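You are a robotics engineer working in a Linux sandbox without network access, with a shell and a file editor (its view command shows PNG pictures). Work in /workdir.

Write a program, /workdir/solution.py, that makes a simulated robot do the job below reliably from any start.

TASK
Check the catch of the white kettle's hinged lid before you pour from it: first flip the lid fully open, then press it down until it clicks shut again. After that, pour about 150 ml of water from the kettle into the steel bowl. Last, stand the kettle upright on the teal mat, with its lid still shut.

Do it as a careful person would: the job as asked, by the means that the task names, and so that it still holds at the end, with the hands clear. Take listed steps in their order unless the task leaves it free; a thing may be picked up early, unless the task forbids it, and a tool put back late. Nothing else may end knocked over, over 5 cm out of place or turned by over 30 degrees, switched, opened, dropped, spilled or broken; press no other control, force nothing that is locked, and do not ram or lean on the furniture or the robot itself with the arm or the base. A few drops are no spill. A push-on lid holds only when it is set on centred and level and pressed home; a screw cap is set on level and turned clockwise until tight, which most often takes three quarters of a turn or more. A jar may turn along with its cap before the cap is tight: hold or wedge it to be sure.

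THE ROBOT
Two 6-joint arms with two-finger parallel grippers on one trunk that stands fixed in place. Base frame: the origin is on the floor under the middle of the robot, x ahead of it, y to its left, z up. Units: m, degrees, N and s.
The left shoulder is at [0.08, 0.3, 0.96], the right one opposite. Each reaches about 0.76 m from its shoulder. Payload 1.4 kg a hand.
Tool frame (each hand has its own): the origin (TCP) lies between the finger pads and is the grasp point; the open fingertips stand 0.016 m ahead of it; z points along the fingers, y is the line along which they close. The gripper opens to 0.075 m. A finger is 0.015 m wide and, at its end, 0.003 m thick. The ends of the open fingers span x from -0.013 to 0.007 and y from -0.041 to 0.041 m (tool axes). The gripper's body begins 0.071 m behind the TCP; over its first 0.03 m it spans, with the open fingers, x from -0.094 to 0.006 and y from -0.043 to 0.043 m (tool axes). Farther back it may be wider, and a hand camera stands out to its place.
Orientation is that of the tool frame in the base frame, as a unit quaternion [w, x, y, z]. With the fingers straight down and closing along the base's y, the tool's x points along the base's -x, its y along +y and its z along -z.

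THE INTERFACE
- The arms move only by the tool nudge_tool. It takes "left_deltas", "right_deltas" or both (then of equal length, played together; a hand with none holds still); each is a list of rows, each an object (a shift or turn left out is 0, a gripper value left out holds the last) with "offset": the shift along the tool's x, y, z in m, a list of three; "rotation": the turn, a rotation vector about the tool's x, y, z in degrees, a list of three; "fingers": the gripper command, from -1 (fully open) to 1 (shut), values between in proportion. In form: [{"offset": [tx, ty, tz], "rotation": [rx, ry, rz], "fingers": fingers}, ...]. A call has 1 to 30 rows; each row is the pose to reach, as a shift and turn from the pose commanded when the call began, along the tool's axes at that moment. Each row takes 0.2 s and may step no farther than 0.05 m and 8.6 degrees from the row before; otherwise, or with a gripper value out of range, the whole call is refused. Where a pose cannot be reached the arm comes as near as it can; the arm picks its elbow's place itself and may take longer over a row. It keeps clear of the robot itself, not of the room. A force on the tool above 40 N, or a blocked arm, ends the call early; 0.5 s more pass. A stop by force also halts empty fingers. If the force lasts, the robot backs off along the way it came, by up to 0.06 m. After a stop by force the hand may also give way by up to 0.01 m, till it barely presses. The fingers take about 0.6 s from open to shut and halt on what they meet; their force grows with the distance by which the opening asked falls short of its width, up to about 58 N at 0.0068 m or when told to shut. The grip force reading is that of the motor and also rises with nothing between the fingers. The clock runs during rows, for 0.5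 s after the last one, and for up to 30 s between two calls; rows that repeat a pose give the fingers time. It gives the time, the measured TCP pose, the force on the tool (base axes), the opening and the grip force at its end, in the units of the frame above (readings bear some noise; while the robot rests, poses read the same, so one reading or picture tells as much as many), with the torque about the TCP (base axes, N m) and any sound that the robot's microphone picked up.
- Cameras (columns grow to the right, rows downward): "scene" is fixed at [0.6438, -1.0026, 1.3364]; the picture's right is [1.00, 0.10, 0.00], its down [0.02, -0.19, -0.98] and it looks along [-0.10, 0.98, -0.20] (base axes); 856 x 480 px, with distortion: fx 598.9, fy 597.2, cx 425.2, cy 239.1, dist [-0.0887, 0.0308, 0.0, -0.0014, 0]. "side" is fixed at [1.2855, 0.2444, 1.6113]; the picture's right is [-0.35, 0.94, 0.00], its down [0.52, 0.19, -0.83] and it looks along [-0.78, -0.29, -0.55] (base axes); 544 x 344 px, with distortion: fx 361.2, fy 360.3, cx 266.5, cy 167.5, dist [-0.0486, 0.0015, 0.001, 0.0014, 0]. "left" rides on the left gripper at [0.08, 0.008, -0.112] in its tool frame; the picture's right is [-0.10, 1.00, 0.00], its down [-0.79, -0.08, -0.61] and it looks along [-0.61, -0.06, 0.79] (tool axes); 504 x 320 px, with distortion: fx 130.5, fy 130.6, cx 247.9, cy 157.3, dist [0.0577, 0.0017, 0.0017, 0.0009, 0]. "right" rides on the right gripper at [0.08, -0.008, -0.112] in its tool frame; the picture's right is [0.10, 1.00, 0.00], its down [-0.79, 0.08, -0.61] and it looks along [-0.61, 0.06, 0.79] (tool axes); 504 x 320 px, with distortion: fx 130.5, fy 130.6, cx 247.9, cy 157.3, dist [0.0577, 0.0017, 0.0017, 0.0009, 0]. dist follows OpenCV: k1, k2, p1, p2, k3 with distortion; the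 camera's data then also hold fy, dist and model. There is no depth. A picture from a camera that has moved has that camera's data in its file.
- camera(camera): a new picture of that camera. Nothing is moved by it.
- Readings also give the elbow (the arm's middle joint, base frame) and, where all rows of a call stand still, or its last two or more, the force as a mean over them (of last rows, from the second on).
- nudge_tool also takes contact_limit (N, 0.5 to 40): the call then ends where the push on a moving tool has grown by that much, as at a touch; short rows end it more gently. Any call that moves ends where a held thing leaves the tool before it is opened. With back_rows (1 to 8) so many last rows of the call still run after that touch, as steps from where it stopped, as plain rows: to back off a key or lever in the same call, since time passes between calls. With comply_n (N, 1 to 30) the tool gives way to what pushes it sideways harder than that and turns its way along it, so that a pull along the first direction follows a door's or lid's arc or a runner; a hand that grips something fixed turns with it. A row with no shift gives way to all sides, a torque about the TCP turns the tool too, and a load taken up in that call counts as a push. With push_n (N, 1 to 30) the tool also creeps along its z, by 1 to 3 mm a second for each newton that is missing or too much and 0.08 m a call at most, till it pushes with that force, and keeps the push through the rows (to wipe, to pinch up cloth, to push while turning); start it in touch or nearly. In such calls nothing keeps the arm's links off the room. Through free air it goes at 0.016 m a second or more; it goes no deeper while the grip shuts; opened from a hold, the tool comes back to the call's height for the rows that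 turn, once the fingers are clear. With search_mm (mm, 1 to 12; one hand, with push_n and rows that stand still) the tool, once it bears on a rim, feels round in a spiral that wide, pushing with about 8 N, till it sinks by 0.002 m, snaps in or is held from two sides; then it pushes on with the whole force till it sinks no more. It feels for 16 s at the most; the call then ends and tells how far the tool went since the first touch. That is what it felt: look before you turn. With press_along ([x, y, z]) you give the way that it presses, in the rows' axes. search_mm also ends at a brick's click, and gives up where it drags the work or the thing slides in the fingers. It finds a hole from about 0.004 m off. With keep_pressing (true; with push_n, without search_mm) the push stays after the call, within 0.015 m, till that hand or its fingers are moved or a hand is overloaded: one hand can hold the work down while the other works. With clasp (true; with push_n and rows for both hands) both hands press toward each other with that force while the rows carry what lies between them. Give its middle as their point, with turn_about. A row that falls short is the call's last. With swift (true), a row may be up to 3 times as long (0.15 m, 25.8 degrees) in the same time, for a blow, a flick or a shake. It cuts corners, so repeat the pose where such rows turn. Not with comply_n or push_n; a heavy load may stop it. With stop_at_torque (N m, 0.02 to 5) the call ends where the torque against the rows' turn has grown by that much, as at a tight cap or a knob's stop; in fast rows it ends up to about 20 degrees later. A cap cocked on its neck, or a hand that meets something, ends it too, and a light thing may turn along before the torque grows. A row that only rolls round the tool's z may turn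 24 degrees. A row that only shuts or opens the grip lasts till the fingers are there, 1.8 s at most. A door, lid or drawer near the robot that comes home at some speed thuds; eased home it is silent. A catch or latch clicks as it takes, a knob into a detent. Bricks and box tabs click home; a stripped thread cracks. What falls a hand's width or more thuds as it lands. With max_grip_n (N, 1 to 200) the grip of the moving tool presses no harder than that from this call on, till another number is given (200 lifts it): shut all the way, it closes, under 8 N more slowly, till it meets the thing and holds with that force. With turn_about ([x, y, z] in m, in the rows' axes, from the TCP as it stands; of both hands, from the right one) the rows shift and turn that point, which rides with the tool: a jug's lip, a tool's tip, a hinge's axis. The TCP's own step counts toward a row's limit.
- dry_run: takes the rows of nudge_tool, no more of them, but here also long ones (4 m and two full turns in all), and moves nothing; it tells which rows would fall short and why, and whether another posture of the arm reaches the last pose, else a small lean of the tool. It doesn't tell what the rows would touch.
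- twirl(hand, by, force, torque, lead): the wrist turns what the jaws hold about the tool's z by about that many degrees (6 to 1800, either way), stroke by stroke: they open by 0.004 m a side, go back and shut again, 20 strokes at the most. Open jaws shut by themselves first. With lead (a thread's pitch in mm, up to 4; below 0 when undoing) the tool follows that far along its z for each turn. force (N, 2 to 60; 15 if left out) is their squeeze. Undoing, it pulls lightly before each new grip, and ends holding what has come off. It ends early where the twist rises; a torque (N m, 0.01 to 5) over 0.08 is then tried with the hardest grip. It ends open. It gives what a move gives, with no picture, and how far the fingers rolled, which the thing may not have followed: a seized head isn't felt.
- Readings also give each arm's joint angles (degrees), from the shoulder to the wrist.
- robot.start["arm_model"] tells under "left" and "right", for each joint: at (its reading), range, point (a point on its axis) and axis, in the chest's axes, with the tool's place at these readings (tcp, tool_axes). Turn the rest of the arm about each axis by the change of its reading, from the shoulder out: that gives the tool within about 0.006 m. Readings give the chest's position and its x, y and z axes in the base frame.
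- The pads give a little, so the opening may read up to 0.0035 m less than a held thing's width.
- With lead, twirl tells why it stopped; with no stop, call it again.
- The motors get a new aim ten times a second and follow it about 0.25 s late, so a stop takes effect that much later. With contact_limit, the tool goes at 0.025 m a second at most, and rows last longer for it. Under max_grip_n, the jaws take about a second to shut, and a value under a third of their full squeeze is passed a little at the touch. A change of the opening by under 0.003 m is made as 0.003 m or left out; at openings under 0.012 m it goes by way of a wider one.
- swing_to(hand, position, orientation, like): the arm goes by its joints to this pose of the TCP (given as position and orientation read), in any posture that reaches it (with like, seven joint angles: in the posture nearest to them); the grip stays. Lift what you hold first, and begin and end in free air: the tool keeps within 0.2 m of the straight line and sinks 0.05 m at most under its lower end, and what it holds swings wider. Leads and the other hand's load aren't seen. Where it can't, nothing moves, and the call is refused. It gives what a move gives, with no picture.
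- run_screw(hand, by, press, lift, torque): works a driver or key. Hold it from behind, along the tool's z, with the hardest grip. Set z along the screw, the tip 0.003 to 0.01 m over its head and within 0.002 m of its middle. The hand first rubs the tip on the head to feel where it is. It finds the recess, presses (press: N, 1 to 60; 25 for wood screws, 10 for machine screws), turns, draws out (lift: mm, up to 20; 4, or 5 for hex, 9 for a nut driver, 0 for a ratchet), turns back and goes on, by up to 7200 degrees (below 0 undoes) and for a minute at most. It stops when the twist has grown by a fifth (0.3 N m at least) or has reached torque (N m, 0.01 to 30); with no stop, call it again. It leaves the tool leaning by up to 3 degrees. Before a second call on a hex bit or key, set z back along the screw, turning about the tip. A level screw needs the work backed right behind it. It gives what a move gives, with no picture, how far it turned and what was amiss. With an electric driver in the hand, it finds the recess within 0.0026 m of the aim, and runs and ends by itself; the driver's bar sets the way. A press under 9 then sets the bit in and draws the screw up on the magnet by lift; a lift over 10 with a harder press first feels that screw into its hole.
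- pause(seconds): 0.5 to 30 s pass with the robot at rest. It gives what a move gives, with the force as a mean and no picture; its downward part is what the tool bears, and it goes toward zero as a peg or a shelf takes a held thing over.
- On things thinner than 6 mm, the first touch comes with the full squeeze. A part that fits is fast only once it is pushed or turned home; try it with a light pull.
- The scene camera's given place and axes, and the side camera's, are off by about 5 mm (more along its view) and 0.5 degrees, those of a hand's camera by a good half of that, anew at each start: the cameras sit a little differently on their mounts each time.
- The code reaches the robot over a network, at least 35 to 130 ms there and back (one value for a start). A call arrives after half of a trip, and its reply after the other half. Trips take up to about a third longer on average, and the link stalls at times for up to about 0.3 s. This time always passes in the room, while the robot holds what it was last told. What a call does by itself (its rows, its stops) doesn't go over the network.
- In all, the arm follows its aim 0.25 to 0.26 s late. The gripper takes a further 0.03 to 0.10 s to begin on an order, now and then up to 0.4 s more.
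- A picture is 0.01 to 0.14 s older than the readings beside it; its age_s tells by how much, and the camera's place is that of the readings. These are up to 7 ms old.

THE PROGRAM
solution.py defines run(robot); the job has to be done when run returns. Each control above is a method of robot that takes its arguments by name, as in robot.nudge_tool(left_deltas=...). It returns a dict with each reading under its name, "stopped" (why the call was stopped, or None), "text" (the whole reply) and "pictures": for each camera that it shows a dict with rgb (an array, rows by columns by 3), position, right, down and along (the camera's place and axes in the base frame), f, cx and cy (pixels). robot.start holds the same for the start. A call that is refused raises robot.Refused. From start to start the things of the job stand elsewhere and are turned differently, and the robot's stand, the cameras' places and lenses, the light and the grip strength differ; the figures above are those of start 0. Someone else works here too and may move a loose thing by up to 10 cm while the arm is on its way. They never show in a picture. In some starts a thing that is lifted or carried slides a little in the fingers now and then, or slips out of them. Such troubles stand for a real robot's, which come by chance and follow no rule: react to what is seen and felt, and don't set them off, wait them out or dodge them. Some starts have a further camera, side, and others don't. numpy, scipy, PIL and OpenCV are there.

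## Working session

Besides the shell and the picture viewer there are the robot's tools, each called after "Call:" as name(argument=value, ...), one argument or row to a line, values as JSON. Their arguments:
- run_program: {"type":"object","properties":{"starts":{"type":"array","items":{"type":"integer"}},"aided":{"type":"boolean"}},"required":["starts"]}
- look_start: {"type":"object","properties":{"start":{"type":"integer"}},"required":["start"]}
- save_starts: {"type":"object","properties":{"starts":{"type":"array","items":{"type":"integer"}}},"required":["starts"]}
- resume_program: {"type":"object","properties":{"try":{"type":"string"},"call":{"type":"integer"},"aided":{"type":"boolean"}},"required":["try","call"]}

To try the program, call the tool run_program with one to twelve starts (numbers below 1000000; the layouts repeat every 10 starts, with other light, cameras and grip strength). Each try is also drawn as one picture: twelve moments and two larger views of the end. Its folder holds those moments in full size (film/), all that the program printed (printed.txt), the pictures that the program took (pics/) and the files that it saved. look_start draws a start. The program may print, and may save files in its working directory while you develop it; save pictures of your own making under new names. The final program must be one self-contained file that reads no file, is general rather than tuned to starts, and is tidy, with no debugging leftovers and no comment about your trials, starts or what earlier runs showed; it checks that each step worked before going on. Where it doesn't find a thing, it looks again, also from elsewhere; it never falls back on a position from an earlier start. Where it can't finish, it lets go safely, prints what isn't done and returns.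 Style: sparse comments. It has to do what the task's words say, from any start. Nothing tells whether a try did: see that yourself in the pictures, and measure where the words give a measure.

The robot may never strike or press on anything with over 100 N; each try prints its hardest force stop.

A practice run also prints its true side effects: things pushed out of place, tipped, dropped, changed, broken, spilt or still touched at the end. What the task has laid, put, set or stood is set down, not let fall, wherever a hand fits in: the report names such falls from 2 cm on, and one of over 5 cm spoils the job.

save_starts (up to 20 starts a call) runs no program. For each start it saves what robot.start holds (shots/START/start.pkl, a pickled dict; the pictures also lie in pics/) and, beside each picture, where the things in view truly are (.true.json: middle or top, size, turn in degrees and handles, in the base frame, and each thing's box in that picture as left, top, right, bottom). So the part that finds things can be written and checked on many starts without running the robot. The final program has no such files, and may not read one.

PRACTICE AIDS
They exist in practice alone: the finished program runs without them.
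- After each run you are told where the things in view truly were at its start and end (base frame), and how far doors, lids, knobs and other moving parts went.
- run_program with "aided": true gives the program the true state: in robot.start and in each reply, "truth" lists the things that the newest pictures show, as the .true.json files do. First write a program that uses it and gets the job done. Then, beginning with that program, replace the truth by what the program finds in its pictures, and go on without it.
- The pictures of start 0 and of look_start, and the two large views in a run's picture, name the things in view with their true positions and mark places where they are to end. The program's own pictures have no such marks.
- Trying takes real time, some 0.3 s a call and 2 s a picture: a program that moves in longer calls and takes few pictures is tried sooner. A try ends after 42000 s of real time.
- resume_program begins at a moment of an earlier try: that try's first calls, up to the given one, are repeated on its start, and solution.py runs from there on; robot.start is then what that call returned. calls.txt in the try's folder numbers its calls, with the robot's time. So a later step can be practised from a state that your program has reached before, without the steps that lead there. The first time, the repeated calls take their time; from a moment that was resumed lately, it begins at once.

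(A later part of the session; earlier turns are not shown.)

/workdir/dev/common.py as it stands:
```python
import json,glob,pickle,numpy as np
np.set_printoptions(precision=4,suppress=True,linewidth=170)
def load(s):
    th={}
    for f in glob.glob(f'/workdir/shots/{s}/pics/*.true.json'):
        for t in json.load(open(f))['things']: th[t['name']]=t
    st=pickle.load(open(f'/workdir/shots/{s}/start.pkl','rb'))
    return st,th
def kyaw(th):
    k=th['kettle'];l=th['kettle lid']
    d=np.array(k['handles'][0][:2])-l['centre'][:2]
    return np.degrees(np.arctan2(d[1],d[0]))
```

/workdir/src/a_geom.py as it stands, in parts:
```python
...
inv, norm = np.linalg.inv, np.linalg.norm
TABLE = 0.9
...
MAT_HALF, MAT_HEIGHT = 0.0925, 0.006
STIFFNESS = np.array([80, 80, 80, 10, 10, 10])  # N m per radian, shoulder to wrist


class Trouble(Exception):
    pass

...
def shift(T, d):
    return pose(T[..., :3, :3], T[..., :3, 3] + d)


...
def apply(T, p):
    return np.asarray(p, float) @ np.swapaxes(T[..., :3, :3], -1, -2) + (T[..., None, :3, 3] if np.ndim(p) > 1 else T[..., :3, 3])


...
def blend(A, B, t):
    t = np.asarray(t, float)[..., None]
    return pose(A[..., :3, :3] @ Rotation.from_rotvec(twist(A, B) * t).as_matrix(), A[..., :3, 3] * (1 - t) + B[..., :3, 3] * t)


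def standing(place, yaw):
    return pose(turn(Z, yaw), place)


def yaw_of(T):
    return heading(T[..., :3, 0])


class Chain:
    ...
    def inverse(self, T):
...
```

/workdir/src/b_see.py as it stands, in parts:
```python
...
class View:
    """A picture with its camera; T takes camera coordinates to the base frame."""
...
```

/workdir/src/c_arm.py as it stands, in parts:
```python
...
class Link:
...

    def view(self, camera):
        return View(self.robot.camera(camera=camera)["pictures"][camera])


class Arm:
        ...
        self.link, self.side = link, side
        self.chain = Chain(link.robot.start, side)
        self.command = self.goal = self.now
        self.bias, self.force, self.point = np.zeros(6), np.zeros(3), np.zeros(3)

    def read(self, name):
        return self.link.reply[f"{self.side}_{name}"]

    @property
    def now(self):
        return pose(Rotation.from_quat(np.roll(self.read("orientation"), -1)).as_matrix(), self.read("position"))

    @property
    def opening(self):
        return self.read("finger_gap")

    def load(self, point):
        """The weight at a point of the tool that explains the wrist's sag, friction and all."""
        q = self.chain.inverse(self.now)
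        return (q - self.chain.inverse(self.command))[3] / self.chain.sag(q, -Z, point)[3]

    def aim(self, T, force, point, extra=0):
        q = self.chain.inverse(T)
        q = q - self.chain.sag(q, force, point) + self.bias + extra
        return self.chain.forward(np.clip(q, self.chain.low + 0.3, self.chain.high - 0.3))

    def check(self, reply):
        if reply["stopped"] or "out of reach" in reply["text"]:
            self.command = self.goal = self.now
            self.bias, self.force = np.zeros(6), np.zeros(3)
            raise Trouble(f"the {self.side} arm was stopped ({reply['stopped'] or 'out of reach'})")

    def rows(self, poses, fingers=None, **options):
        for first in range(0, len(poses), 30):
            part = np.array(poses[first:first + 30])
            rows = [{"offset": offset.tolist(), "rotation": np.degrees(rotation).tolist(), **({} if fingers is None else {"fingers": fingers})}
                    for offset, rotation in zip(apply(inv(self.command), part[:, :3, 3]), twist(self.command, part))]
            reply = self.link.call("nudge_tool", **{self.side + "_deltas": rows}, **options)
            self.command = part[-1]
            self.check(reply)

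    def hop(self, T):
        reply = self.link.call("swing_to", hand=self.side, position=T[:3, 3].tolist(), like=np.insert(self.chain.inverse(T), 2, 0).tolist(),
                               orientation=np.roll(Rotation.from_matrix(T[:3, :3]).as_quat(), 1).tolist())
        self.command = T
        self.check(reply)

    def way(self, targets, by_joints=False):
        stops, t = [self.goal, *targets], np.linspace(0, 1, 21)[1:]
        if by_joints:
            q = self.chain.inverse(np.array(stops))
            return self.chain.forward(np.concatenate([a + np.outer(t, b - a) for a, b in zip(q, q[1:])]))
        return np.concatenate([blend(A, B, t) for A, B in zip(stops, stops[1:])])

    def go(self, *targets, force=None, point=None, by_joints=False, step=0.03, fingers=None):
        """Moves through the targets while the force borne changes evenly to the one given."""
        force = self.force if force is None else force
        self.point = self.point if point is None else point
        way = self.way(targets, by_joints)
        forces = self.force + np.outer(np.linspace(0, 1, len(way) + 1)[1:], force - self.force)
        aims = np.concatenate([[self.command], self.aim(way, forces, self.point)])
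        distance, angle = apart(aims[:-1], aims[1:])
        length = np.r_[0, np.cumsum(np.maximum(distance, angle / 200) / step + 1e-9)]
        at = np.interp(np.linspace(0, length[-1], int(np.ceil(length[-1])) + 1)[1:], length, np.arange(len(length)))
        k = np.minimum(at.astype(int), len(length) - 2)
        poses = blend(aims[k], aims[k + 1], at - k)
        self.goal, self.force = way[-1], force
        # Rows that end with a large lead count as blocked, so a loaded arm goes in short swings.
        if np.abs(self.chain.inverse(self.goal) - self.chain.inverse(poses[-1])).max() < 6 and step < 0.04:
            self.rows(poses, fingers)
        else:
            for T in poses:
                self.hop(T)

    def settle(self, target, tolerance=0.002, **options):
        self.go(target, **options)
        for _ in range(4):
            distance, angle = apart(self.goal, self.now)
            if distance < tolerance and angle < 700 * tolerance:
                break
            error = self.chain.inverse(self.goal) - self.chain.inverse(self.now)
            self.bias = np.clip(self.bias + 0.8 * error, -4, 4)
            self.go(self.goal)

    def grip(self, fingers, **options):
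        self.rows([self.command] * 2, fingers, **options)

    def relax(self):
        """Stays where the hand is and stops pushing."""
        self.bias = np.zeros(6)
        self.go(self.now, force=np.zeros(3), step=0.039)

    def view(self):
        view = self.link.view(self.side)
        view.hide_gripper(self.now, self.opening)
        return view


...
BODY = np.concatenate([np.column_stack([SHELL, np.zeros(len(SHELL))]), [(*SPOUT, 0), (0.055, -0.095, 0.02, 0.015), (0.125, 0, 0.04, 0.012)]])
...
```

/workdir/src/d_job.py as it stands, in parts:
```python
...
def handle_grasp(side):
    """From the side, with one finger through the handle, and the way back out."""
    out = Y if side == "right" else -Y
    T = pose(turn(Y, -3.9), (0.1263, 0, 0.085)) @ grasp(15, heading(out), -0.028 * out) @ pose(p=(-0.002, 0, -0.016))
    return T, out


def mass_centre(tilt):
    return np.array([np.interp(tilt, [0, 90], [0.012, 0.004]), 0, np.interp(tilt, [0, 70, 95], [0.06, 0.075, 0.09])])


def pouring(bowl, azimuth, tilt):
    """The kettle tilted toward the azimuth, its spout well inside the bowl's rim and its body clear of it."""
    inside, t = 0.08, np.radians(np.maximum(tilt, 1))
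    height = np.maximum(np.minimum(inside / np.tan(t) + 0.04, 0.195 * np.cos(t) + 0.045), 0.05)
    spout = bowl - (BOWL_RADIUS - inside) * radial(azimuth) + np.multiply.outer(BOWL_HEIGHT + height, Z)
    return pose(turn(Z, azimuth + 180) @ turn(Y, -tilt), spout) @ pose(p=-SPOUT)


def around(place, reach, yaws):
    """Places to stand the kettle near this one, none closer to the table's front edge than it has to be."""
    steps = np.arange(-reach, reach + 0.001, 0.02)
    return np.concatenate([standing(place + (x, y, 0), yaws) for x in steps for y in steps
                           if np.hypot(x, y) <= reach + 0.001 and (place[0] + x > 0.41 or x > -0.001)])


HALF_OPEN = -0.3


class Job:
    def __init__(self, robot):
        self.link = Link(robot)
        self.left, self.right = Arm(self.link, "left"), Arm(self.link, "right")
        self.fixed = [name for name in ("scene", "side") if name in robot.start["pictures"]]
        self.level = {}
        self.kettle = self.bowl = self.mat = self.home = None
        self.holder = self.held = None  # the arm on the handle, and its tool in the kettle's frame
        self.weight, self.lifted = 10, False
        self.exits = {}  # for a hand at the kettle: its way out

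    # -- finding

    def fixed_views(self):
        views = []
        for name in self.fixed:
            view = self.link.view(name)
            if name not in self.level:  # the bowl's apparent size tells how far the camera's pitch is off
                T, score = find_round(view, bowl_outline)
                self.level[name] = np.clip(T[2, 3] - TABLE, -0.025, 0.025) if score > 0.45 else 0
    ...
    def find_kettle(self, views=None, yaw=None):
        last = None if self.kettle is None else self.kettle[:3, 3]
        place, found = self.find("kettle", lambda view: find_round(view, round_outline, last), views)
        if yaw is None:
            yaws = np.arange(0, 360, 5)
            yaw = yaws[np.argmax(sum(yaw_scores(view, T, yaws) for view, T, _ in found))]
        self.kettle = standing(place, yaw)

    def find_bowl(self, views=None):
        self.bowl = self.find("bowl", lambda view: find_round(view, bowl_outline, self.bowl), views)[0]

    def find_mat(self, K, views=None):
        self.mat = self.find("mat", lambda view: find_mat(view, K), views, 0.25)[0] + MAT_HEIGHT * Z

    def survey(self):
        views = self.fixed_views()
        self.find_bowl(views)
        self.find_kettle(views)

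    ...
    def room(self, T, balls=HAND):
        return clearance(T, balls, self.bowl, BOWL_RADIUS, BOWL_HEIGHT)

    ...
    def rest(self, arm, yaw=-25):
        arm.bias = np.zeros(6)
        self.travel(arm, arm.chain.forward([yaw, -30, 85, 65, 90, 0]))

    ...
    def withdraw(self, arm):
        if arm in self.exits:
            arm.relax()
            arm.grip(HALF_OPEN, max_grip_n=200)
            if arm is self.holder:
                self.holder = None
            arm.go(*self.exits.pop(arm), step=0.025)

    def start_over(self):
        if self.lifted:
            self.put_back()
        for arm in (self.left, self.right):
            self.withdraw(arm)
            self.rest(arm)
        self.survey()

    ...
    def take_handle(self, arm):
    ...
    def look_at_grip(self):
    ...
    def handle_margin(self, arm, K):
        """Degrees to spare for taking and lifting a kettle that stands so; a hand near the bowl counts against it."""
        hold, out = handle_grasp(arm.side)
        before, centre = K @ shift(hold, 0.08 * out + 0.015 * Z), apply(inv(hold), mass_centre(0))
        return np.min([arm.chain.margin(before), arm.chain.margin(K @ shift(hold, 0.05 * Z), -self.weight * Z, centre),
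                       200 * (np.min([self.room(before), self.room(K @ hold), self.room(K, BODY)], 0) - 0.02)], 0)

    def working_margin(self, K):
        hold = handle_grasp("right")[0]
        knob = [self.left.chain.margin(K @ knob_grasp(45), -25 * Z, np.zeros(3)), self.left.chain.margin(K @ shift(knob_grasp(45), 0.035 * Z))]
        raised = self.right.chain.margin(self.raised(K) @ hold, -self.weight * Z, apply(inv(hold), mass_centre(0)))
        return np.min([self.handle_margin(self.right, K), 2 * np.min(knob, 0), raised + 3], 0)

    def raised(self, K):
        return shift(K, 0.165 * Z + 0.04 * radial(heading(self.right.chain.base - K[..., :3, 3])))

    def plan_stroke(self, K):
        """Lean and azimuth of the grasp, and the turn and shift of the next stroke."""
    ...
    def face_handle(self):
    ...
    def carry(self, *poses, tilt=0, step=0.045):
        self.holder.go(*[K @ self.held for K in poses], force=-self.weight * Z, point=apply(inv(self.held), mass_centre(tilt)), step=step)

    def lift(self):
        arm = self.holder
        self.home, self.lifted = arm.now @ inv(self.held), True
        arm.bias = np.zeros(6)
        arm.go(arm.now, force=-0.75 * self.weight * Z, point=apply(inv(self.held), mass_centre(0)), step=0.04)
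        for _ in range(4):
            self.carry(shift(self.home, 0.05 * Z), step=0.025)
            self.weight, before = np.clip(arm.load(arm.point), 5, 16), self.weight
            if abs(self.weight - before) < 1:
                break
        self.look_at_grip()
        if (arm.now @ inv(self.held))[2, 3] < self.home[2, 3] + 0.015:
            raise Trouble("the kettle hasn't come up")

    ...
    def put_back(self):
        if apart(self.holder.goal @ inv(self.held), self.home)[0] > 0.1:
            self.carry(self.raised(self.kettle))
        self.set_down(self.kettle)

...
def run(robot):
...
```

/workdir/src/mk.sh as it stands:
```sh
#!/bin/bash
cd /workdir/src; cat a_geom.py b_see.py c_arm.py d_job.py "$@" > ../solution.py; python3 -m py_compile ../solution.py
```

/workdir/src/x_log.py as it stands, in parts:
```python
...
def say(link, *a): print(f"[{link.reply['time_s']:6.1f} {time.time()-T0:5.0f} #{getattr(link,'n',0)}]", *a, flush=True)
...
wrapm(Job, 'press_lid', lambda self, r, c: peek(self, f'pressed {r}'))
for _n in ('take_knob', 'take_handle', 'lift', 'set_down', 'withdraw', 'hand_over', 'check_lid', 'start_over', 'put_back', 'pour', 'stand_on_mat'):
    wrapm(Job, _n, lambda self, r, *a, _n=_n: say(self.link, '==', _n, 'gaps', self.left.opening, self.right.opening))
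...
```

```bash
cd /workdir; cat src/x_exp.py; cut -c1-250 runs/025_start2/printed.txt | tail -40; cut -c1-250 runs/024_start2/printed.txt | tail -40; cat dev/t_job.py
```

```text
def run(robot):
    job = Job(robot); arm = job.holder = job.right; job.held = job.planned = handle_grasp('right')[0]
    job.bowl = np.array([0.548, -0.153, 0.9]); job.weight = 10.6
    arm.goal = pouring(job.bowl, -75, 45) @ job.held; arm.force = -10.6 * Z; arm.point = apply(inv(job.held), mass_centre(45))
    C = arm.aim(arm.goal, arm.force, arm.point); arm.hop(C); q = arm.chain.inverse(C); job.look_at_grip()
    e = np.eye(6)
    def test(name, up, down, n=7, pause=False):
        rows = []
        for i in range(n):
            r = []
            for T in (up, down):
                arm.hop(T); r.append(arm.load(arm.point))
                if pause: job.link.call('pause', seconds=0.5); r.append(arm.load(arm.point))
            rows.append(r)
        rows = np.array(rows); say(job.link, name, 'mean', f(rows[1:].mean(0), 2), 'sd', f(rows[1:].std(0), 2)); print('      ', f(rows.T, 2).replace('\n', ''))
    F = arm.chain.forward
    def wr():
        P, A, T = arm.chain.lines(arm.chain.inverse(arm.now)); Fv, M = np.array(arm.read('wrist_force')), np.array(arm.read('moment'))
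        return A[3] @ (M + np.cross(T[:3, 3] - P[3], Fv)) / (A[3] @ np.cross(apply(T, arm.point) - P[3], -Z))
    for d in (0.015,):
        for i in range(6):
            arm.hop(shift(C, (-1) ** i * d * Z)); r = [arm.load(arm.point), arm.now[2, 3] * 100]
            for k in range(2): job.link.call('pause', seconds=0.5); r += [arm.load(arm.point), wr(), arm.now[2, 3] * 100]
            print(d, f(r, 2), f(arm.chain.inverse(arm.now) - arm.chain.inverse(arm.command), 2))
    for i in range(6):
        arm.hop(F(q + (-1) ** i * 1.5 * e[3])); r = [arm.load(arm.point), arm.now[2, 3] * 100]
        for k in range(2): job.link.call('pause', seconds=0.5); r += [arm.load(arm.point), wr(), arm.now[2, 3] * 100]
        print('wrist', f(r, 2), f(arm.chain.inverse(arm.now) - arm.chain.inverse(arm.command), 2))
    job.look_at_grip()
    for d in (0.01, 0.015, 0.02, 0.03):
        test(f'z {d}', shift(C, -d * Z), shift(C, d * Z), 8); job.look_at_grip()
[  87.6     3 #2]   grip r 0.6 0.0206 held [ 0.126 -0.012  0.092] [ 0.01 -0.97 -0.23] com [ 0.0067 -0.1184 -0.0104] K [0.482 0.088 1.052] up [ 0.23 -0.66  0.71] W 10.6  lid -0.0 [0.519, -0.032, 1.199] yaw 106.0 tilt 40 foot 0.991
0.015 [ 10.69 124.38  10.71   8.78 124.39  10.66   9.59 124.37] [ 0.15  3.33  2.75 11.66 -1.10  2.04]
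0.015 [ 12.29 117.93  12.27   5.36 117.91  12.29   4.19 117.93] [ 0.18  5.94  3.19 12.59 -1.01  2.00]
0.015 [  9.58 125.12   9.90  14.39 124.71  10.09  13.03 124.70] [ 0.14  3.04  2.96 11.14 -1.00  2.02]
0.015 [ 12.05 118.03  12.12   5.32 118.05  12.17   4.80 118.07] [ 0.14  5.94  3.06 12.52 -1.05  1.95]
0.015 [  9.32 125.17   9.96  13.71 124.49   9.97  14.53 124.48] [ 0.08  3.01  3.35 10.98 -1.07  2.05]
0.015 [ 11.85 118.15  12.30   6.12 118.14  11.88   6.06 118.15] [ 0.13  5.76  3.31 12.26 -0.97  2.01]
wrist [  9.85 121.01   9.91  10.97 121.03   9.93  10.89 121.04] [ 0.16  4.11  3.79 10.50 -0.95  2.00]
wrist [ 11.22 121.65  11.23  14.96 121.65  11.15  15.31 121.67] [ 0.06  4.09  3.77 12.08 -1.05  2.11]
wrist [ 10.06 121.05   9.94  13.59 121.07   9.97  13.24 121.08] [ 0.06  4.01  3.85 10.54 -1.05  1.98]
wrist [ 11.43 121.73  11.40  15.68 121.77  11.43  15.71 121.78] [ 0.10  4.14  3.43 12.37 -1.00  2.12]
wrist [ 10.27 121.37   9.96   6.57 121.32   9.96   8.10 121.32] [ 0.05  4.01  3.52 10.59 -1.11  1.98]
wrist [ 10.96 122.08  10.94   7.43 122.07  10.94   8.20 122.07] [ 0.04  4.06  3.38 11.94 -1.08  2.07]
[ 122.9    72 #39]   grip r 0.67 0.0206 held [ 0.127 -0.008  0.090] [ 0.04 -0.98 -0.21] com [ 0.0075 -0.1190 -0.0105] K [0.482 0.090 1.067] up [ 0.23 -0.69  0.68] W 10.6  lid -0.0 [0.518, -0.037, 1.211] yaw 108.0 tilt 41 foot 1.009
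[ 136.5    99 #55] z 0.01 mean [11.60  9.77] sd [0.11 0.16]
       [[10.95 11.61 11.71 11.75 11.66 11.41 11.47 11.58] [ 9.69  9.68  9.96  9.72  9.53  9.76 10.03  9.72]]
[ 136.5   100 #56]   grip r 0.68 0.0204 held [ 0.127 -0.006  0.092] [ 0.06 -0.98 -0.18] com [ 0.0089 -0.1191 -0.0106] K [0.479 0.088 1.084] up [ 0.25 -0.69  0.68] W 10.6  lid -0.0 [0.518, -0.038, 1.229] yaw 110.0 tilt 42 foot 1.026
[ 151.1   132 #72] z 0.015 mean [12.01  9.40] sd [0.09 0.17]
       [[11.84 12.08 11.97 11.90 11.92 11.94 12.14 12.09] [ 9.22  9.21  9.18  9.26  9.60  9.55  9.56  9.44]]
[ 151.1   132 #73]   grip r 0.62 0.0198 held [ 0.126 -0.009  0.099] [ 0.01 -0.99 -0.11] com [ 0.0143 -0.1187 -0.0072] K [0.475 0.092 1.090] up [ 0.32 -0.67  0.67] W 10.6  lid -0.0 [0.526, -0.031, 1.235] yaw 116.0 tilt 42 foot 1.031
[ 166.9   166 #89] z 0.02 mean [12.70  9.11] sd [0.14 0.19]
       [[12.47 12.87 12.75 12.62 12.74 12.42 12.66 12.85] [ 9.02  9.16  8.97  8.77  9.25  9.43  9.04  9.13]]
[ 166.9   167 #90]   grip r 0.61 0.0196 held [ 0.125 -0.011  0.100] [-0.01 -1.00 -0.07] com [ 0.0153 -0.1184 -0.0081] K [0.472 0.091 1.101] up [ 0.34 -0.66  0.67] W 10.6  lid -0.0 [0.529, -0.03, 1.244] yaw 118.0 tilt 42 foot 1.041
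[ 184.1   202 #106] z 0.03 mean [12.74  9.05] sd [0.15 0.15]
       [[12.81 13.06 12.62 12.81 12.60 12.62 12.75 12.72] [ 8.96  9.14  9.05  8.84  9.28  9.13  8.85  9.06]]
[ 184.1   203 #107]   grip r 0.61 0.0196 held [ 0.127 -0.013  0.104] [-0.02 -1.00 -0.02] com [ 0.0180 -0.1202 -0.0103] K [0.468 0.090 1.109] up [ 0.38 -0.64  0.67] W 10.6  lid -0.0 [0.532, -0.027, 1.253] yaw 118.0 tilt 42 foot 1.049
[  87.6   156 #2]   grip r 0.6 0.0206 held [ 0.126 -0.012  0.091] [ 0.02 -0.97 -0.23] com [ 0.0067 -0.1184 -0.0106] K [0.482 0.088 1.052] up [ 0.23 -0.67  0.71] W 10.6  lid -0.0 [0.52, -0.032, 1.199] yaw 106.0 tilt 40 foot 0.992
[  98.5   178 #16] wrist 1.5 mean [10.13 11.26] sd [0.23 0.25]
       [[10.75 10.49 10.40  9.85  9.97 10.04 10.02] [10.93 11.30 11.71 11.09 11.23 11.33 10.89]]
[ 109.2   199 #30] wrist 2 mean [10.16 10.96] sd [0.22 0.38]
       [[10.01  9.88 10.53 10.07 10.08 10.03 10.39] [11.30 11.40 10.20 11.04 11.18 10.82 11.09]]
[ 120.5   222 #44] wrist 3 mean [10.46 10.88] sd [0.30 0.24]
       [[10.54 10.74 10.63 10.71 10.57  9.91 10.18] [10.88 10.49 11.11 11.02 11.00 11.07 10.59]]
[ 131.7   244 #58] wrist 4.5 mean [11.04 10.66] sd [0.20 0.10]
       [[10.68 10.80 11.42 11.20 10.92 10.97 10.94] [10.10 10.69 10.70 10.71 10.79 10.57 10.49]]
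[ 146.3   274 #74] wrist 3 pause mean [10.76 10.74 10.98 10.91] sd [0.37 0.37 0.14 0.17]
       [[10.56 10.98 10.24 11.06] [10.64 10.89 10.23 11.09] [11.04 11.12 10.78 11.02] [10.95 10.86 10.73 11.14]]
[ 157.6   296 #88] z 0.006 mean [11.19 10.00] sd [0.13 0.12]
       [[10.79 11.03 11.32 11.34 11.18 11.02 11.25] [10.34 10.20 10.12 10.01  9.86  9.90  9.94]]
[ 170.3   321 #102] z 0.015 mean [12.03  9.28] sd [0.10 0.04]
       [[11.40 11.89 12.15 11.94 11.99 12.14 12.07] [ 9.42  9.23  9.28  9.36  9.25  9.31  9.26]]
[ 181.2   341 #116] elbow-wrist mean [10.38 10.85] sd [0.33 0.32]
       [[11.65 10.05  9.96 10.96 10.43 10.57 10.33] [11.66 11.21 11.19 10.25 10.72 10.82 10.88]]
[ 192.3   363 #130] elbow-wrist4 mean [10.48 10.94] sd [0.16 0.20]
       [[ 9.98 10.61 10.65 10.54 10.40 10.50 10.16] [10.27 11.09 11.01 11.17 10.78 10.99 10.59]]
[ 192.3   363 #131]   grip r 0.59 0.0194 held [ 0.126 -0.009  0.103] [-0.00 -1.00 -0.06] com [ 0.0165 -0.1187 -0.0066] K [0.477 0.096 1.054] up [ 0.36 -0.64  0.68] W 10.6  lid -0.0 [0.538, -0.02, 1.199] yaw 118.0 tilt 41 foot 0.994
[0.512, 0.155, 0.741, 0.406] [45.7, 23.6, 0.0, 62.5, 12.8, 109.0, 53.1] time_s: 192.3
left_position: [0.2761, 0.4014, 1.2186]
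left_orientation: [0.487, -0.191, 0.845, 0.108]
left_wrist_force: [1.0, -1.1, 0.7]
left_moment: [-0.04, 0.05, 0.03]
left_finger_gap: 0.0488
left_grip_force: 0.0
left_joint angles: [-25.2, -30.4, 0.0, 85.5, 65.0, 90.0, 0.2]
left_elbow: [-0.0429, 0.2509, 1.1882]
right_position: [0.495, 0.1163, 1.2144]
right_orientation: [0.512, 0.155, 0.741, 0.406]
right_wrist_force: [5.0, 4.7, -4.3]
right_moment: [0.67, 0.03, 0.02]
right_finger_gap: 0.0194
right_grip_force: 49.6
right_joint angles: [45.7, 23.6, 0.0, 62.5, 12.8, 109.0, 53.1]
right_elbow: [0.1478, -0.2099, 1.2021]
chest position: [0.0001, -0.0002, 0.9601]
chest axes: [[1.0, 0.0, -0.0002], [0.0, 1.0, 0.0], [0.0002, 0.0, 1.0]]
import sys; sys.path.insert(0,'/workdir/dev')
for f in ('a_geom.py','b_see.py','c_arm.py','d_job.py'): exec(open('/workdir/src/'+f).read())
from common import *
import time
class Fake:
    class Refused(Exception): pass
    def __init__(s,st): s.start=st
    def camera(s,camera): return s.start
for s in range(10):
    st,th=load(s); j=Job(Fake(st)); t0=time.time(); j.survey(); j.find_mat(j.kettle); t1=time.time()
    print(s,np.round((j.kettle[:2,3]-th['kettle lid']['centre'][:2])*1000),round(wrap(yaw_of(j.kettle)-kyaw(th))),np.round((j.bowl[:2]-th['steel mixing bowl']['centre'][:2])*1000),np.round((j.mat[:2]-th['silicone mat']['centre'][:2])*1000),round(t1-t0,1))
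    K=j.kettle
    for i in range(6):
        m=j.working_margin(K)
        if m>6: break
        lean,az,sw,way=j.plan_stroke(K); print('    m',round(m,1),'yaw',round(yaw_of(K)),lean,round(wrap(az)),round(sw),way); K=standing(K[:3,3]+way,yaw_of(K)+sw)
    j.kettle=K; j.held=handle_grasp('right')[0]; az=j.plan_pour()
    c=apply(inv(j.held),mass_centre(70)); mp=j.right.chain.margin(pouring(j.bowl,az,np.array([0,45,70,85,106]))@j.held,-10*Z,c)
    j.right.goal=shift(K,0.05*Z)@j.held; way=j.right.way([j.raised(K)@j.held]+[pouring(j.bowl,az,t)@j.held for t in (0,20,45,70,100,45,20)]+[j.raised(K)@j.held])
    spots=around(K[:3,3],0.08,np.arange(180,226,5)); mg=np.minimum(j.handle_margin(j.left,spots),j.handle_margin(j.right,spots)); i=np.argmax(np.minimum(mg,12)-30*norm(spots[:,:3,3]-K[:3,3],axis=1))
    print('   final',K[:2,3],round(yaw_of(K)),round(m,1),'pour',az,mp.round(),'way margin',j.right.chain.margin(way,-10*Z,c).min().round(),'room',j.room(way).min().round(3),j.room(way@inv(j.held),BODY).min().round(3),
      '| stand',[(round(yaw_of(j.plan_stand(a)[0])),round(j.plan_stand(a)[1],1)) for a in (j.right,j.left)],'over',spots[i][:2,3],round(yaw_of(spots[i])),mg[i].round(1),round(time.time()-t1,1))
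    mm=j.right.chain.margin(way,-10*Z,c).reshape(-1,20); print('      way',mm.min(1).round())
    B=[np.array(t['centre']) for n,t in th.items() if 'beaker' in n]
    for a in (j.right,j.left):
        sp=standing(j.mat,np.arange(130,260,10)); h,o=handle_grasp(a.side)
        print('      ',a.side[0],j.handle_margin(a,sp).round().astype(int),(100*np.min([np.minimum(clearance(sp@shift(h,d*o),HAND,np.r_[b[:2],0.9],0.045,0.12),clearance(sp,BODY,np.r_[b[:2],0.9],0.045,0.12)) for b in B for d in (0,0.08)],0)).round().astype(int) if B else '')
```

```bash
cd /workdir/src; cp d_job.py /tmp/d_job_old.py; python3 - <<'EOF'
s=open('d_job.py').read()

s=s.replace('''HALF_OPEN = -0.3

''','''class Flow:
    """Estimates the water poured from noisy weighings. Each guess holds the tilt at which the water begins to run,
    the millilitres that a further degree frees, and the share of the freed water that runs out in a second."""

    def __init__(self):
        guesses = np.meshgrid(np.arange(SAFE_TILT - 3, 115, 0.25), np.linspace(11, 26, 6), np.geomspace(0.1, 1.2, 6))
        self.onset, self.slope, self.pace = (g.ravel() for g in guesses)
        self.out = np.zeros(len(self.onset))
        self.totals, self.terms = [0 * self.out], [(0, 0, 30)]
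        self.poured = self.freed = 0

    def add(self, load, tilt, side, seconds):
        freed = np.maximum(self.slope * (tilt - self.onset), self.out)
        self.out = self.out + (freed - self.out) * (1 - np.exp(-self.pace * seconds))
        # The true total stays the same; its reading also holds the friction and a small drift with the tilt.
        self.totals.append(load / WATER + self.out)
        self.terms.append((1, side, tilt - SAFE_TILT))
        A, totals = np.array(self.terms), np.array(self.totals)
        cost = np.sum((totals - A @ (np.linalg.pinv(A) @ totals)) ** 2, 0) / (2 * 20 ** 2)
        belief = np.exp(cost.min() - cost)
        self.poured, self.freed = np.average([self.out, freed], 1, belief)


''')

a=s.index("        self.kettle = self.bowl = self.mat = self.home = None")
b=s.index("    # -- finding")
s=s[:a]+'''        self.kettle = self.bowl = self.mat = None
        self.holder = self.held = None  # the arm on the handle, and its tool in the kettle's frame
        self.weight, self.lifted, self.poured = 10, False, 0
        self.exits = {}  # for a hand at the kettle: its way out
        self.way_back = []  # for the kettle over the bowl

'''+s[b:]

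s=s.replace('''        if self.lifted:
            self.put_back()
        for arm in (self.left, self.right):''','''        if self.lifted and self.holder.opening > 0.014:
            self.put_aside([self.holder], np.arange(140, 226, 5))
        self.lifted, self.way_back = False, []
        for arm in (self.left, self.right):''')

a=s.index("    def lift(self):")
s=s[:a]+'''    @property
    def carried(self):
        return self.holder.now @ inv(self.held)

    def lift(self):
        arm, home = self.holder, self.carried
        self.kettle, self.lifted = standing(self.kettle[:3, 3], yaw_of(home)), True
        arm.bias = np.zeros(6)
        arm.go(arm.now, force=-0.75 * self.weight * Z, point=apply(inv(self.held), mass_centre(0)), step=0.04)
        for _ in range(4):
            self.carry(shift(home, 0.05 * Z), step=0.025)
            self.weight, before = np.clip(arm.load(arm.point), 5, 16), self.weight
            if abs(self.weight - before) < 1:
                break
        self.look_at_grip()
        if self.carried[2, 3] < home[2, 3] + 0.015:
            raise Trouble("the kettle hasn't come up")

    def come_back(self):
        if self.way_back:
            self.carry(self.way_back[0], tilt=ENTRY_TILT)
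            self.carry(*self.way_back[1:])
            self.way_back = []

    def set_down(self, K):
        arm = self.holder
        self.carry(shift(K, 0.05 * Z))
        with contextlib.suppress(Trouble):
            self.look_at_grip()
        self.carry(shift(K, 0.025 * Z), step=0.015)
        arm.go(K @ self.held, force=-0.7 * self.weight * Z, step=0.015)
        arm.go(arm.goal, force=0 * Z)
        self.kettle, self.lifted = standing(np.r_[K[:2, 3], TABLE], yaw_of(K)), False
        out = handle_grasp(arm.side)[1]
        self.exits[arm] = [shift(arm.now, K[:3, :3] @ d) for d in (0.045 * out + 0.004 * Z, 0.08 * out + 0.015 * Z, 0.09 * out + (0.02, 0, 0.1))]

    def put_aside(self, arms, yaws):
        """Stands the kettle near its last place, where these arms can take it."""
        self.come_back()
        place = self.kettle[:3, 3]
        spots = around(place, 0.08, yaws)
        margins = np.min([self.handle_margin(arm, spots) for arm in arms], 0)
        self.set_down(spots[np.argmax(np.minimum(margins, 12) - 30 * norm(spots[:, :3, 3] - place, axis=1))])

    # -- pouring

    def entry(self, azimuth):
        return shift(pouring(self.bowl, azimuth, ENTRY_TILT), 0.04 * Z)

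    def plan_pour(self):
        """The direction of pouring that leaves the joints the most room, on the way and at full tilt."""
        def margin(azimuth):
            way = blend(self.raised(self.kettle), self.entry(azimuth), np.linspace(0.2, 1, 5))
            poses = np.concatenate([way, pouring(self.bowl, azimuth, np.array([SAFE_TILT, 85, 100, FULL_TILT]))])
            margins = self.right.chain.margin(poses @ self.held, -self.weight * Z, apply(inv(self.held), mass_centre(70)))
            return min(margins[:-1].min(), margins[-1] + 6)

        return max(range(-110, -44, 5), key=margin)

    def bowl_has_moved(self):
        before = self.bowl
        self.find_bowl()
        moved = norm(self.bowl - before) > 0.02
        self.bowl = self.bowl if moved else before
        return moved

    def dose(self, azimuth, wanted):
        """Tilts the kettle little by little and weighs it by the wrist's sag, bobbing so that the friction cancels."""
        arm, held, bowl, already = self.holder, self.held, self.bowl, self.poured
        flow, count, clock = Flow(), 0, self.link.time

        def weigh(tilt, used=True):
            nonlocal count, clock
            side, count = (-1) ** count, count + 1
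            arm.goal, arm.point = pouring(bowl, azimuth, tilt) @ held, apply(inv(held), mass_centre(tilt))
            arm.hop(shift(arm.aim(arm.goal, arm.force, arm.point), 0.007 * side * Z))
            if count % 8 == 2:
                self.look_at_grip()
                if self.bowl_has_moved():
                    raise Trouble("the bowl has moved")
            if used:
                reached = np.degrees(np.arccos((arm.now @ inv(held))[2, 2]))
                flow.add(arm.load(apply(inv(self.held), mass_centre(tilt))), reached, side, self.link.time - clock)
            self.poured, clock = already + flow.poured, self.link.time

        def weigh_at_rest(tilt):
            for step in np.arange(tilt - 9, SAFE_TILT, -9):
                weigh(step, False)
            for n in range(8):
                weigh(SAFE_TILT, n > 1)

        tilt = SAFE_TILT
        weigh_at_rest(tilt)
        for _ in range(3):
            for step in np.arange(tilt - 3, SAFE_TILT, -9)[::-1]:
                weigh(step, False)
            for _ in range(70):
                tilt = min(tilt + np.clip((wanted + 35 - flow.freed) / 90, 0, 1.3), FULL_TILT)
                weigh(tilt)
                if flow.poured > wanted - 6:
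                    break
            weigh_at_rest(tilt)
            if flow.poured > wanted - 18 or tilt == FULL_TILT:
                break
        self.weight -= flow.poured * WATER

    def pour(self):
        if self.poured > AMOUNT - 25:
            return
        if self.holder is None:
            if self.working_margin(self.kettle) < 2:
                self.face_handle()
                self.rest(self.left)
            self.take_handle(self.right)
        self.lift()
        self.carry(self.raised(self.kettle))
        self.find_bowl()
        for _ in range(3):
            self.look_at_grip()
            azimuth = self.plan_pour()
            self.way_back = [self.entry(azimuth), self.raised(self.kettle)]
            self.carry(self.entry(azimuth), tilt=ENTRY_TILT)
            if not self.bowl_has_moved():
                break
        self.look_at_grip()
        self.carry(pouring(self.bowl, azimuth, SAFE_TILT), tilt=SAFE_TILT)
        self.dose(azimuth, AMOUNT - self.poured)
        self.come_back()
        if self.poured < AMOUNT - 35:
            raise Trouble(f"only about {self.poured:.0f} ml have run out")

    # -- putting it on the mat

    def plan_stand(self, arm):
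        spots = standing(self.mat, np.arange(130, 260, 5))
        margins = self.handle_margin(arm, spots)
        return spots[np.argmax(margins)], margins.max()

    def hand_over(self):
        self.put_aside([self.left, self.right], np.arange(180, 226, 5))
        self.withdraw(self.right)
        self.rest(self.right)
        self.find_kettle(yaw=yaw_of(self.kettle))

    def off_centre(self):
        views = self.fixed_views()
        self.find_kettle(views, yaw_of(self.kettle))
        self.find_mat(self.kettle, views)
        return (self.mat - self.kettle[:3, 3]) * [1, 1, 0]

    def stand_on_mat(self):
        self.find_mat(self.carried if self.holder else self.kettle)
        if self.holder is self.right and self.plan_stand(self.right)[1] < 4:
            self.hand_over()
        if self.holder is None:
            self.take_handle(max((self.left, self.right), key=lambda arm: self.handle_margin(arm, self.kettle)))
            self.lift()
            if self.holder is self.right and self.plan_stand(self.right)[1] < 4:
                return self.stand_on_mat()
        arm, error = self.holder, np.zeros(3)
        for _ in range(4):
            aimed_at, target = self.mat, shift(self.plan_stand(arm)[0], error)
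            self.carry(shift(target, 0.06 * Z))
            self.find_mat(self.carried)
            if norm(self.mat - aimed_at) > 0.02:
                continue
            self.set_down(target)
            miss = self.off_centre()
            if norm(miss) < 0.016:
                break
            error = np.clip(error + miss + aimed_at - self.mat, -0.03, 0.03)
            self.lift()
        else:
            raise Trouble("the kettle doesn't come to the middle of the mat")
        self.withdraw(arm)
        self.rest(arm)
        if norm(self.off_centre()) > 0.03:
            raise Trouble("the kettle doesn't stand on the middle of the mat")


'''+s[s.index("def run(robot):"):]
open('d_job.py','w').write(s)

g=open('a_geom.py').read()
g=g.replace('''STIFFNESS = np.array([80, 80, 80, 10, 10, 10])  # N m per radian, shoulder to wrist
''','''STIFFNESS = np.array([80, 80, 80, 10, 10, 10])  # N m per radian, shoulder to wrist
HALF_OPEN = -0.3
AMOUNT, WATER = 150, 0.00981  # ml, N per ml
ENTRY_TILT, SAFE_TILT, FULL_TILT = 55, 66, 106
''')
open('a_geom.py','w').write(g)
c=open('c_arm.py').read()
c=c.replace('''    def view(self, camera):
        return View(self.robot''','''    @property
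    def time(self):
        return self.reply["time_s"]

    def view(self, camera):
        return View(self.robot''')
open('c_arm.py','w').write(c)
EOF
cat > x_dry.py <<'EOF'
ENTRY_TILT = SAFE_TILT = 45
def dose(self, azimuth, wanted):
    arm = self.holder; C = arm.command; r = []
    for i in range(8):
        arm.hop(shift(C, 0.007 * (-1) ** i * Z)); r.append(arm.load(arm.point))
    say(self.link, 'WEIGH', f(r, 2), round(np.mean(r[2:]), 2)); self.look_at_grip(); self.poured = 150
Job.dose = dose
EOF
sed -i "s/'start_over', 'put_back', 'pour'/'start_over', 'put_aside', 'come_back', 'pour'/" x_log.py
./mk.sh x_log.py x_dry.py
cat > ../dev/t_job.py <<'EOF'
import sys; sys.path.insert(0,'/workdir/dev')
for f in ('a_geom.py','b_see.py','c_arm.py','d_job.py'): exec(open('/workdir/src/'+f).read())
from common import *
import time
class Fake:
    class Refused(Exception): pass
    def __init__(s,st): s.start=st
    def camera(s,camera): return s.start
for s in range(10):
    st,th=load(s); j=Job(Fake(st)); t0=time.time(); j.survey(); j.find_mat(j.kettle); t1=time.time()
    K=j.kettle
    for i in range(6):
        m=j.working_margin(K)
        if m>6: break
        lean,az,sw,way=j.plan_stroke(K); K=standing(K[:3,3]+way,yaw_of(K)+sw)
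    j.kettle=K; j.held=handle_grasp('right')[0]; az=j.plan_pour()
    c=apply(inv(j.held),mass_centre(70)); ts=np.array([45,55,66,85,100,106,112]); mp=j.right.chain.margin(pouring(j.bowl,az,ts)@j.held,-10*Z,c)
    j.right.goal=shift(K,0.05*Z)@j.held; way=j.right.way([j.raised(K)@j.held, j.entry(az)@j.held]+[pouring(j.bowl,az,t)@j.held for t in (66,100)])
    print(s,i,'final',K[:2,3].round(3),round(yaw_of(K)),round(m,1),'pour',az,mp.round(),'way',j.right.chain.margin(way,-10*Z,c).reshape(-1,20).min(1).round(),'room',j.room(way).min().round(3),j.room(way@inv(j.held),BODY).min().round(3), j.right.chain.inverse(pouring(j.bowl,az,100)@j.held).round())
print(j.right.chain.low,j.right.chain.high)
EOF
python3 ../dev/t_job.py
```

```text
0 2 final [0.453 0.129] 140 16.2 pour -95 [16. 19. 22. 26. 10.  4. -3.] way [19. 12. 12. 10.] room 0.19 0.049 [ 18.  -6.  99.  -6.  98. 103.]
1 2 final [0.468 0.173] 155 19.0 pour -90 [16. 19. 22. 26. 10.  4. -3.] way [17. 12. 12. 10.] room 0.19 0.049 [ 19.  -5.  97.  -6.  94. 103.]
2 0 final [0.484 0.246] -175 9.8 pour -70 [16. 18. 20. 23.  9.  2. -5.] way [ 7.  9. 11.  9.] room 0.155 0.049 [ 21.   7.  85.  -6.  76. 104.]
3 0 final [0.462 0.148] 170 17.6 pour -75 [15. 17. 18. 21.  9.  1. -6.] way [23.  9.  9.  9.] room 0.19 0.049 [ 10.  12.  79.  -5.  71. 105.]
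4 3 final [0.428 0.073] 140 16.9 pour -105 [16. 19. 22. 26. 10.  3. -3.] way [28. 12. 12. 10.] room 0.19 0.049 [  2.  -4.  96.  -6.  93. 103.]
5 1 final [0.439 0.09 ] 140 15.0 pour -95 [16. 19. 23. 26. 11.  5. -2.] way [25. 12. 12. 11.] room 0.183 0.048 [ 27. -10. 102.  -5. 107. 102.]
6 1 final [0.491 0.213] 160 12.8 pour -100 [15. 19. 22. 26. 11.  5. -2.] way [10. 11. 12. 11.] room 0.19 0.049 [ 19.  -8. 100.  -6. 105. 103.]
7 1 final [0.424 0.18 ] 150 21.0 pour -95 [16. 19. 23. 26. 11.  5. -2.] way [18. 12. 12. 11.] room 0.19 0.049 [ 24.  -9. 101.  -6. 105. 103.]
8 1 final [0.459 0.243] -180 14.7 pour -70 [16. 18. 20. 23.  9.  2. -6.] way [12. 11. 11.  9.] room 0.19 0.049 [ 17.   9.  83.  -6.  72. 105.]
9 1 final [0.486 0.188] 170 14.3 pour -50 [ 16.  15.  14.  12.   6.  -2. -10.] way [16.  7.  7.  6.] room 0.19 0.049 [  9.  33.  50.   2.  44. 107.]
[-148.  -88.    2.  -88.    2. -118.] [173. 118. 175.  88. 178. 118.]
```

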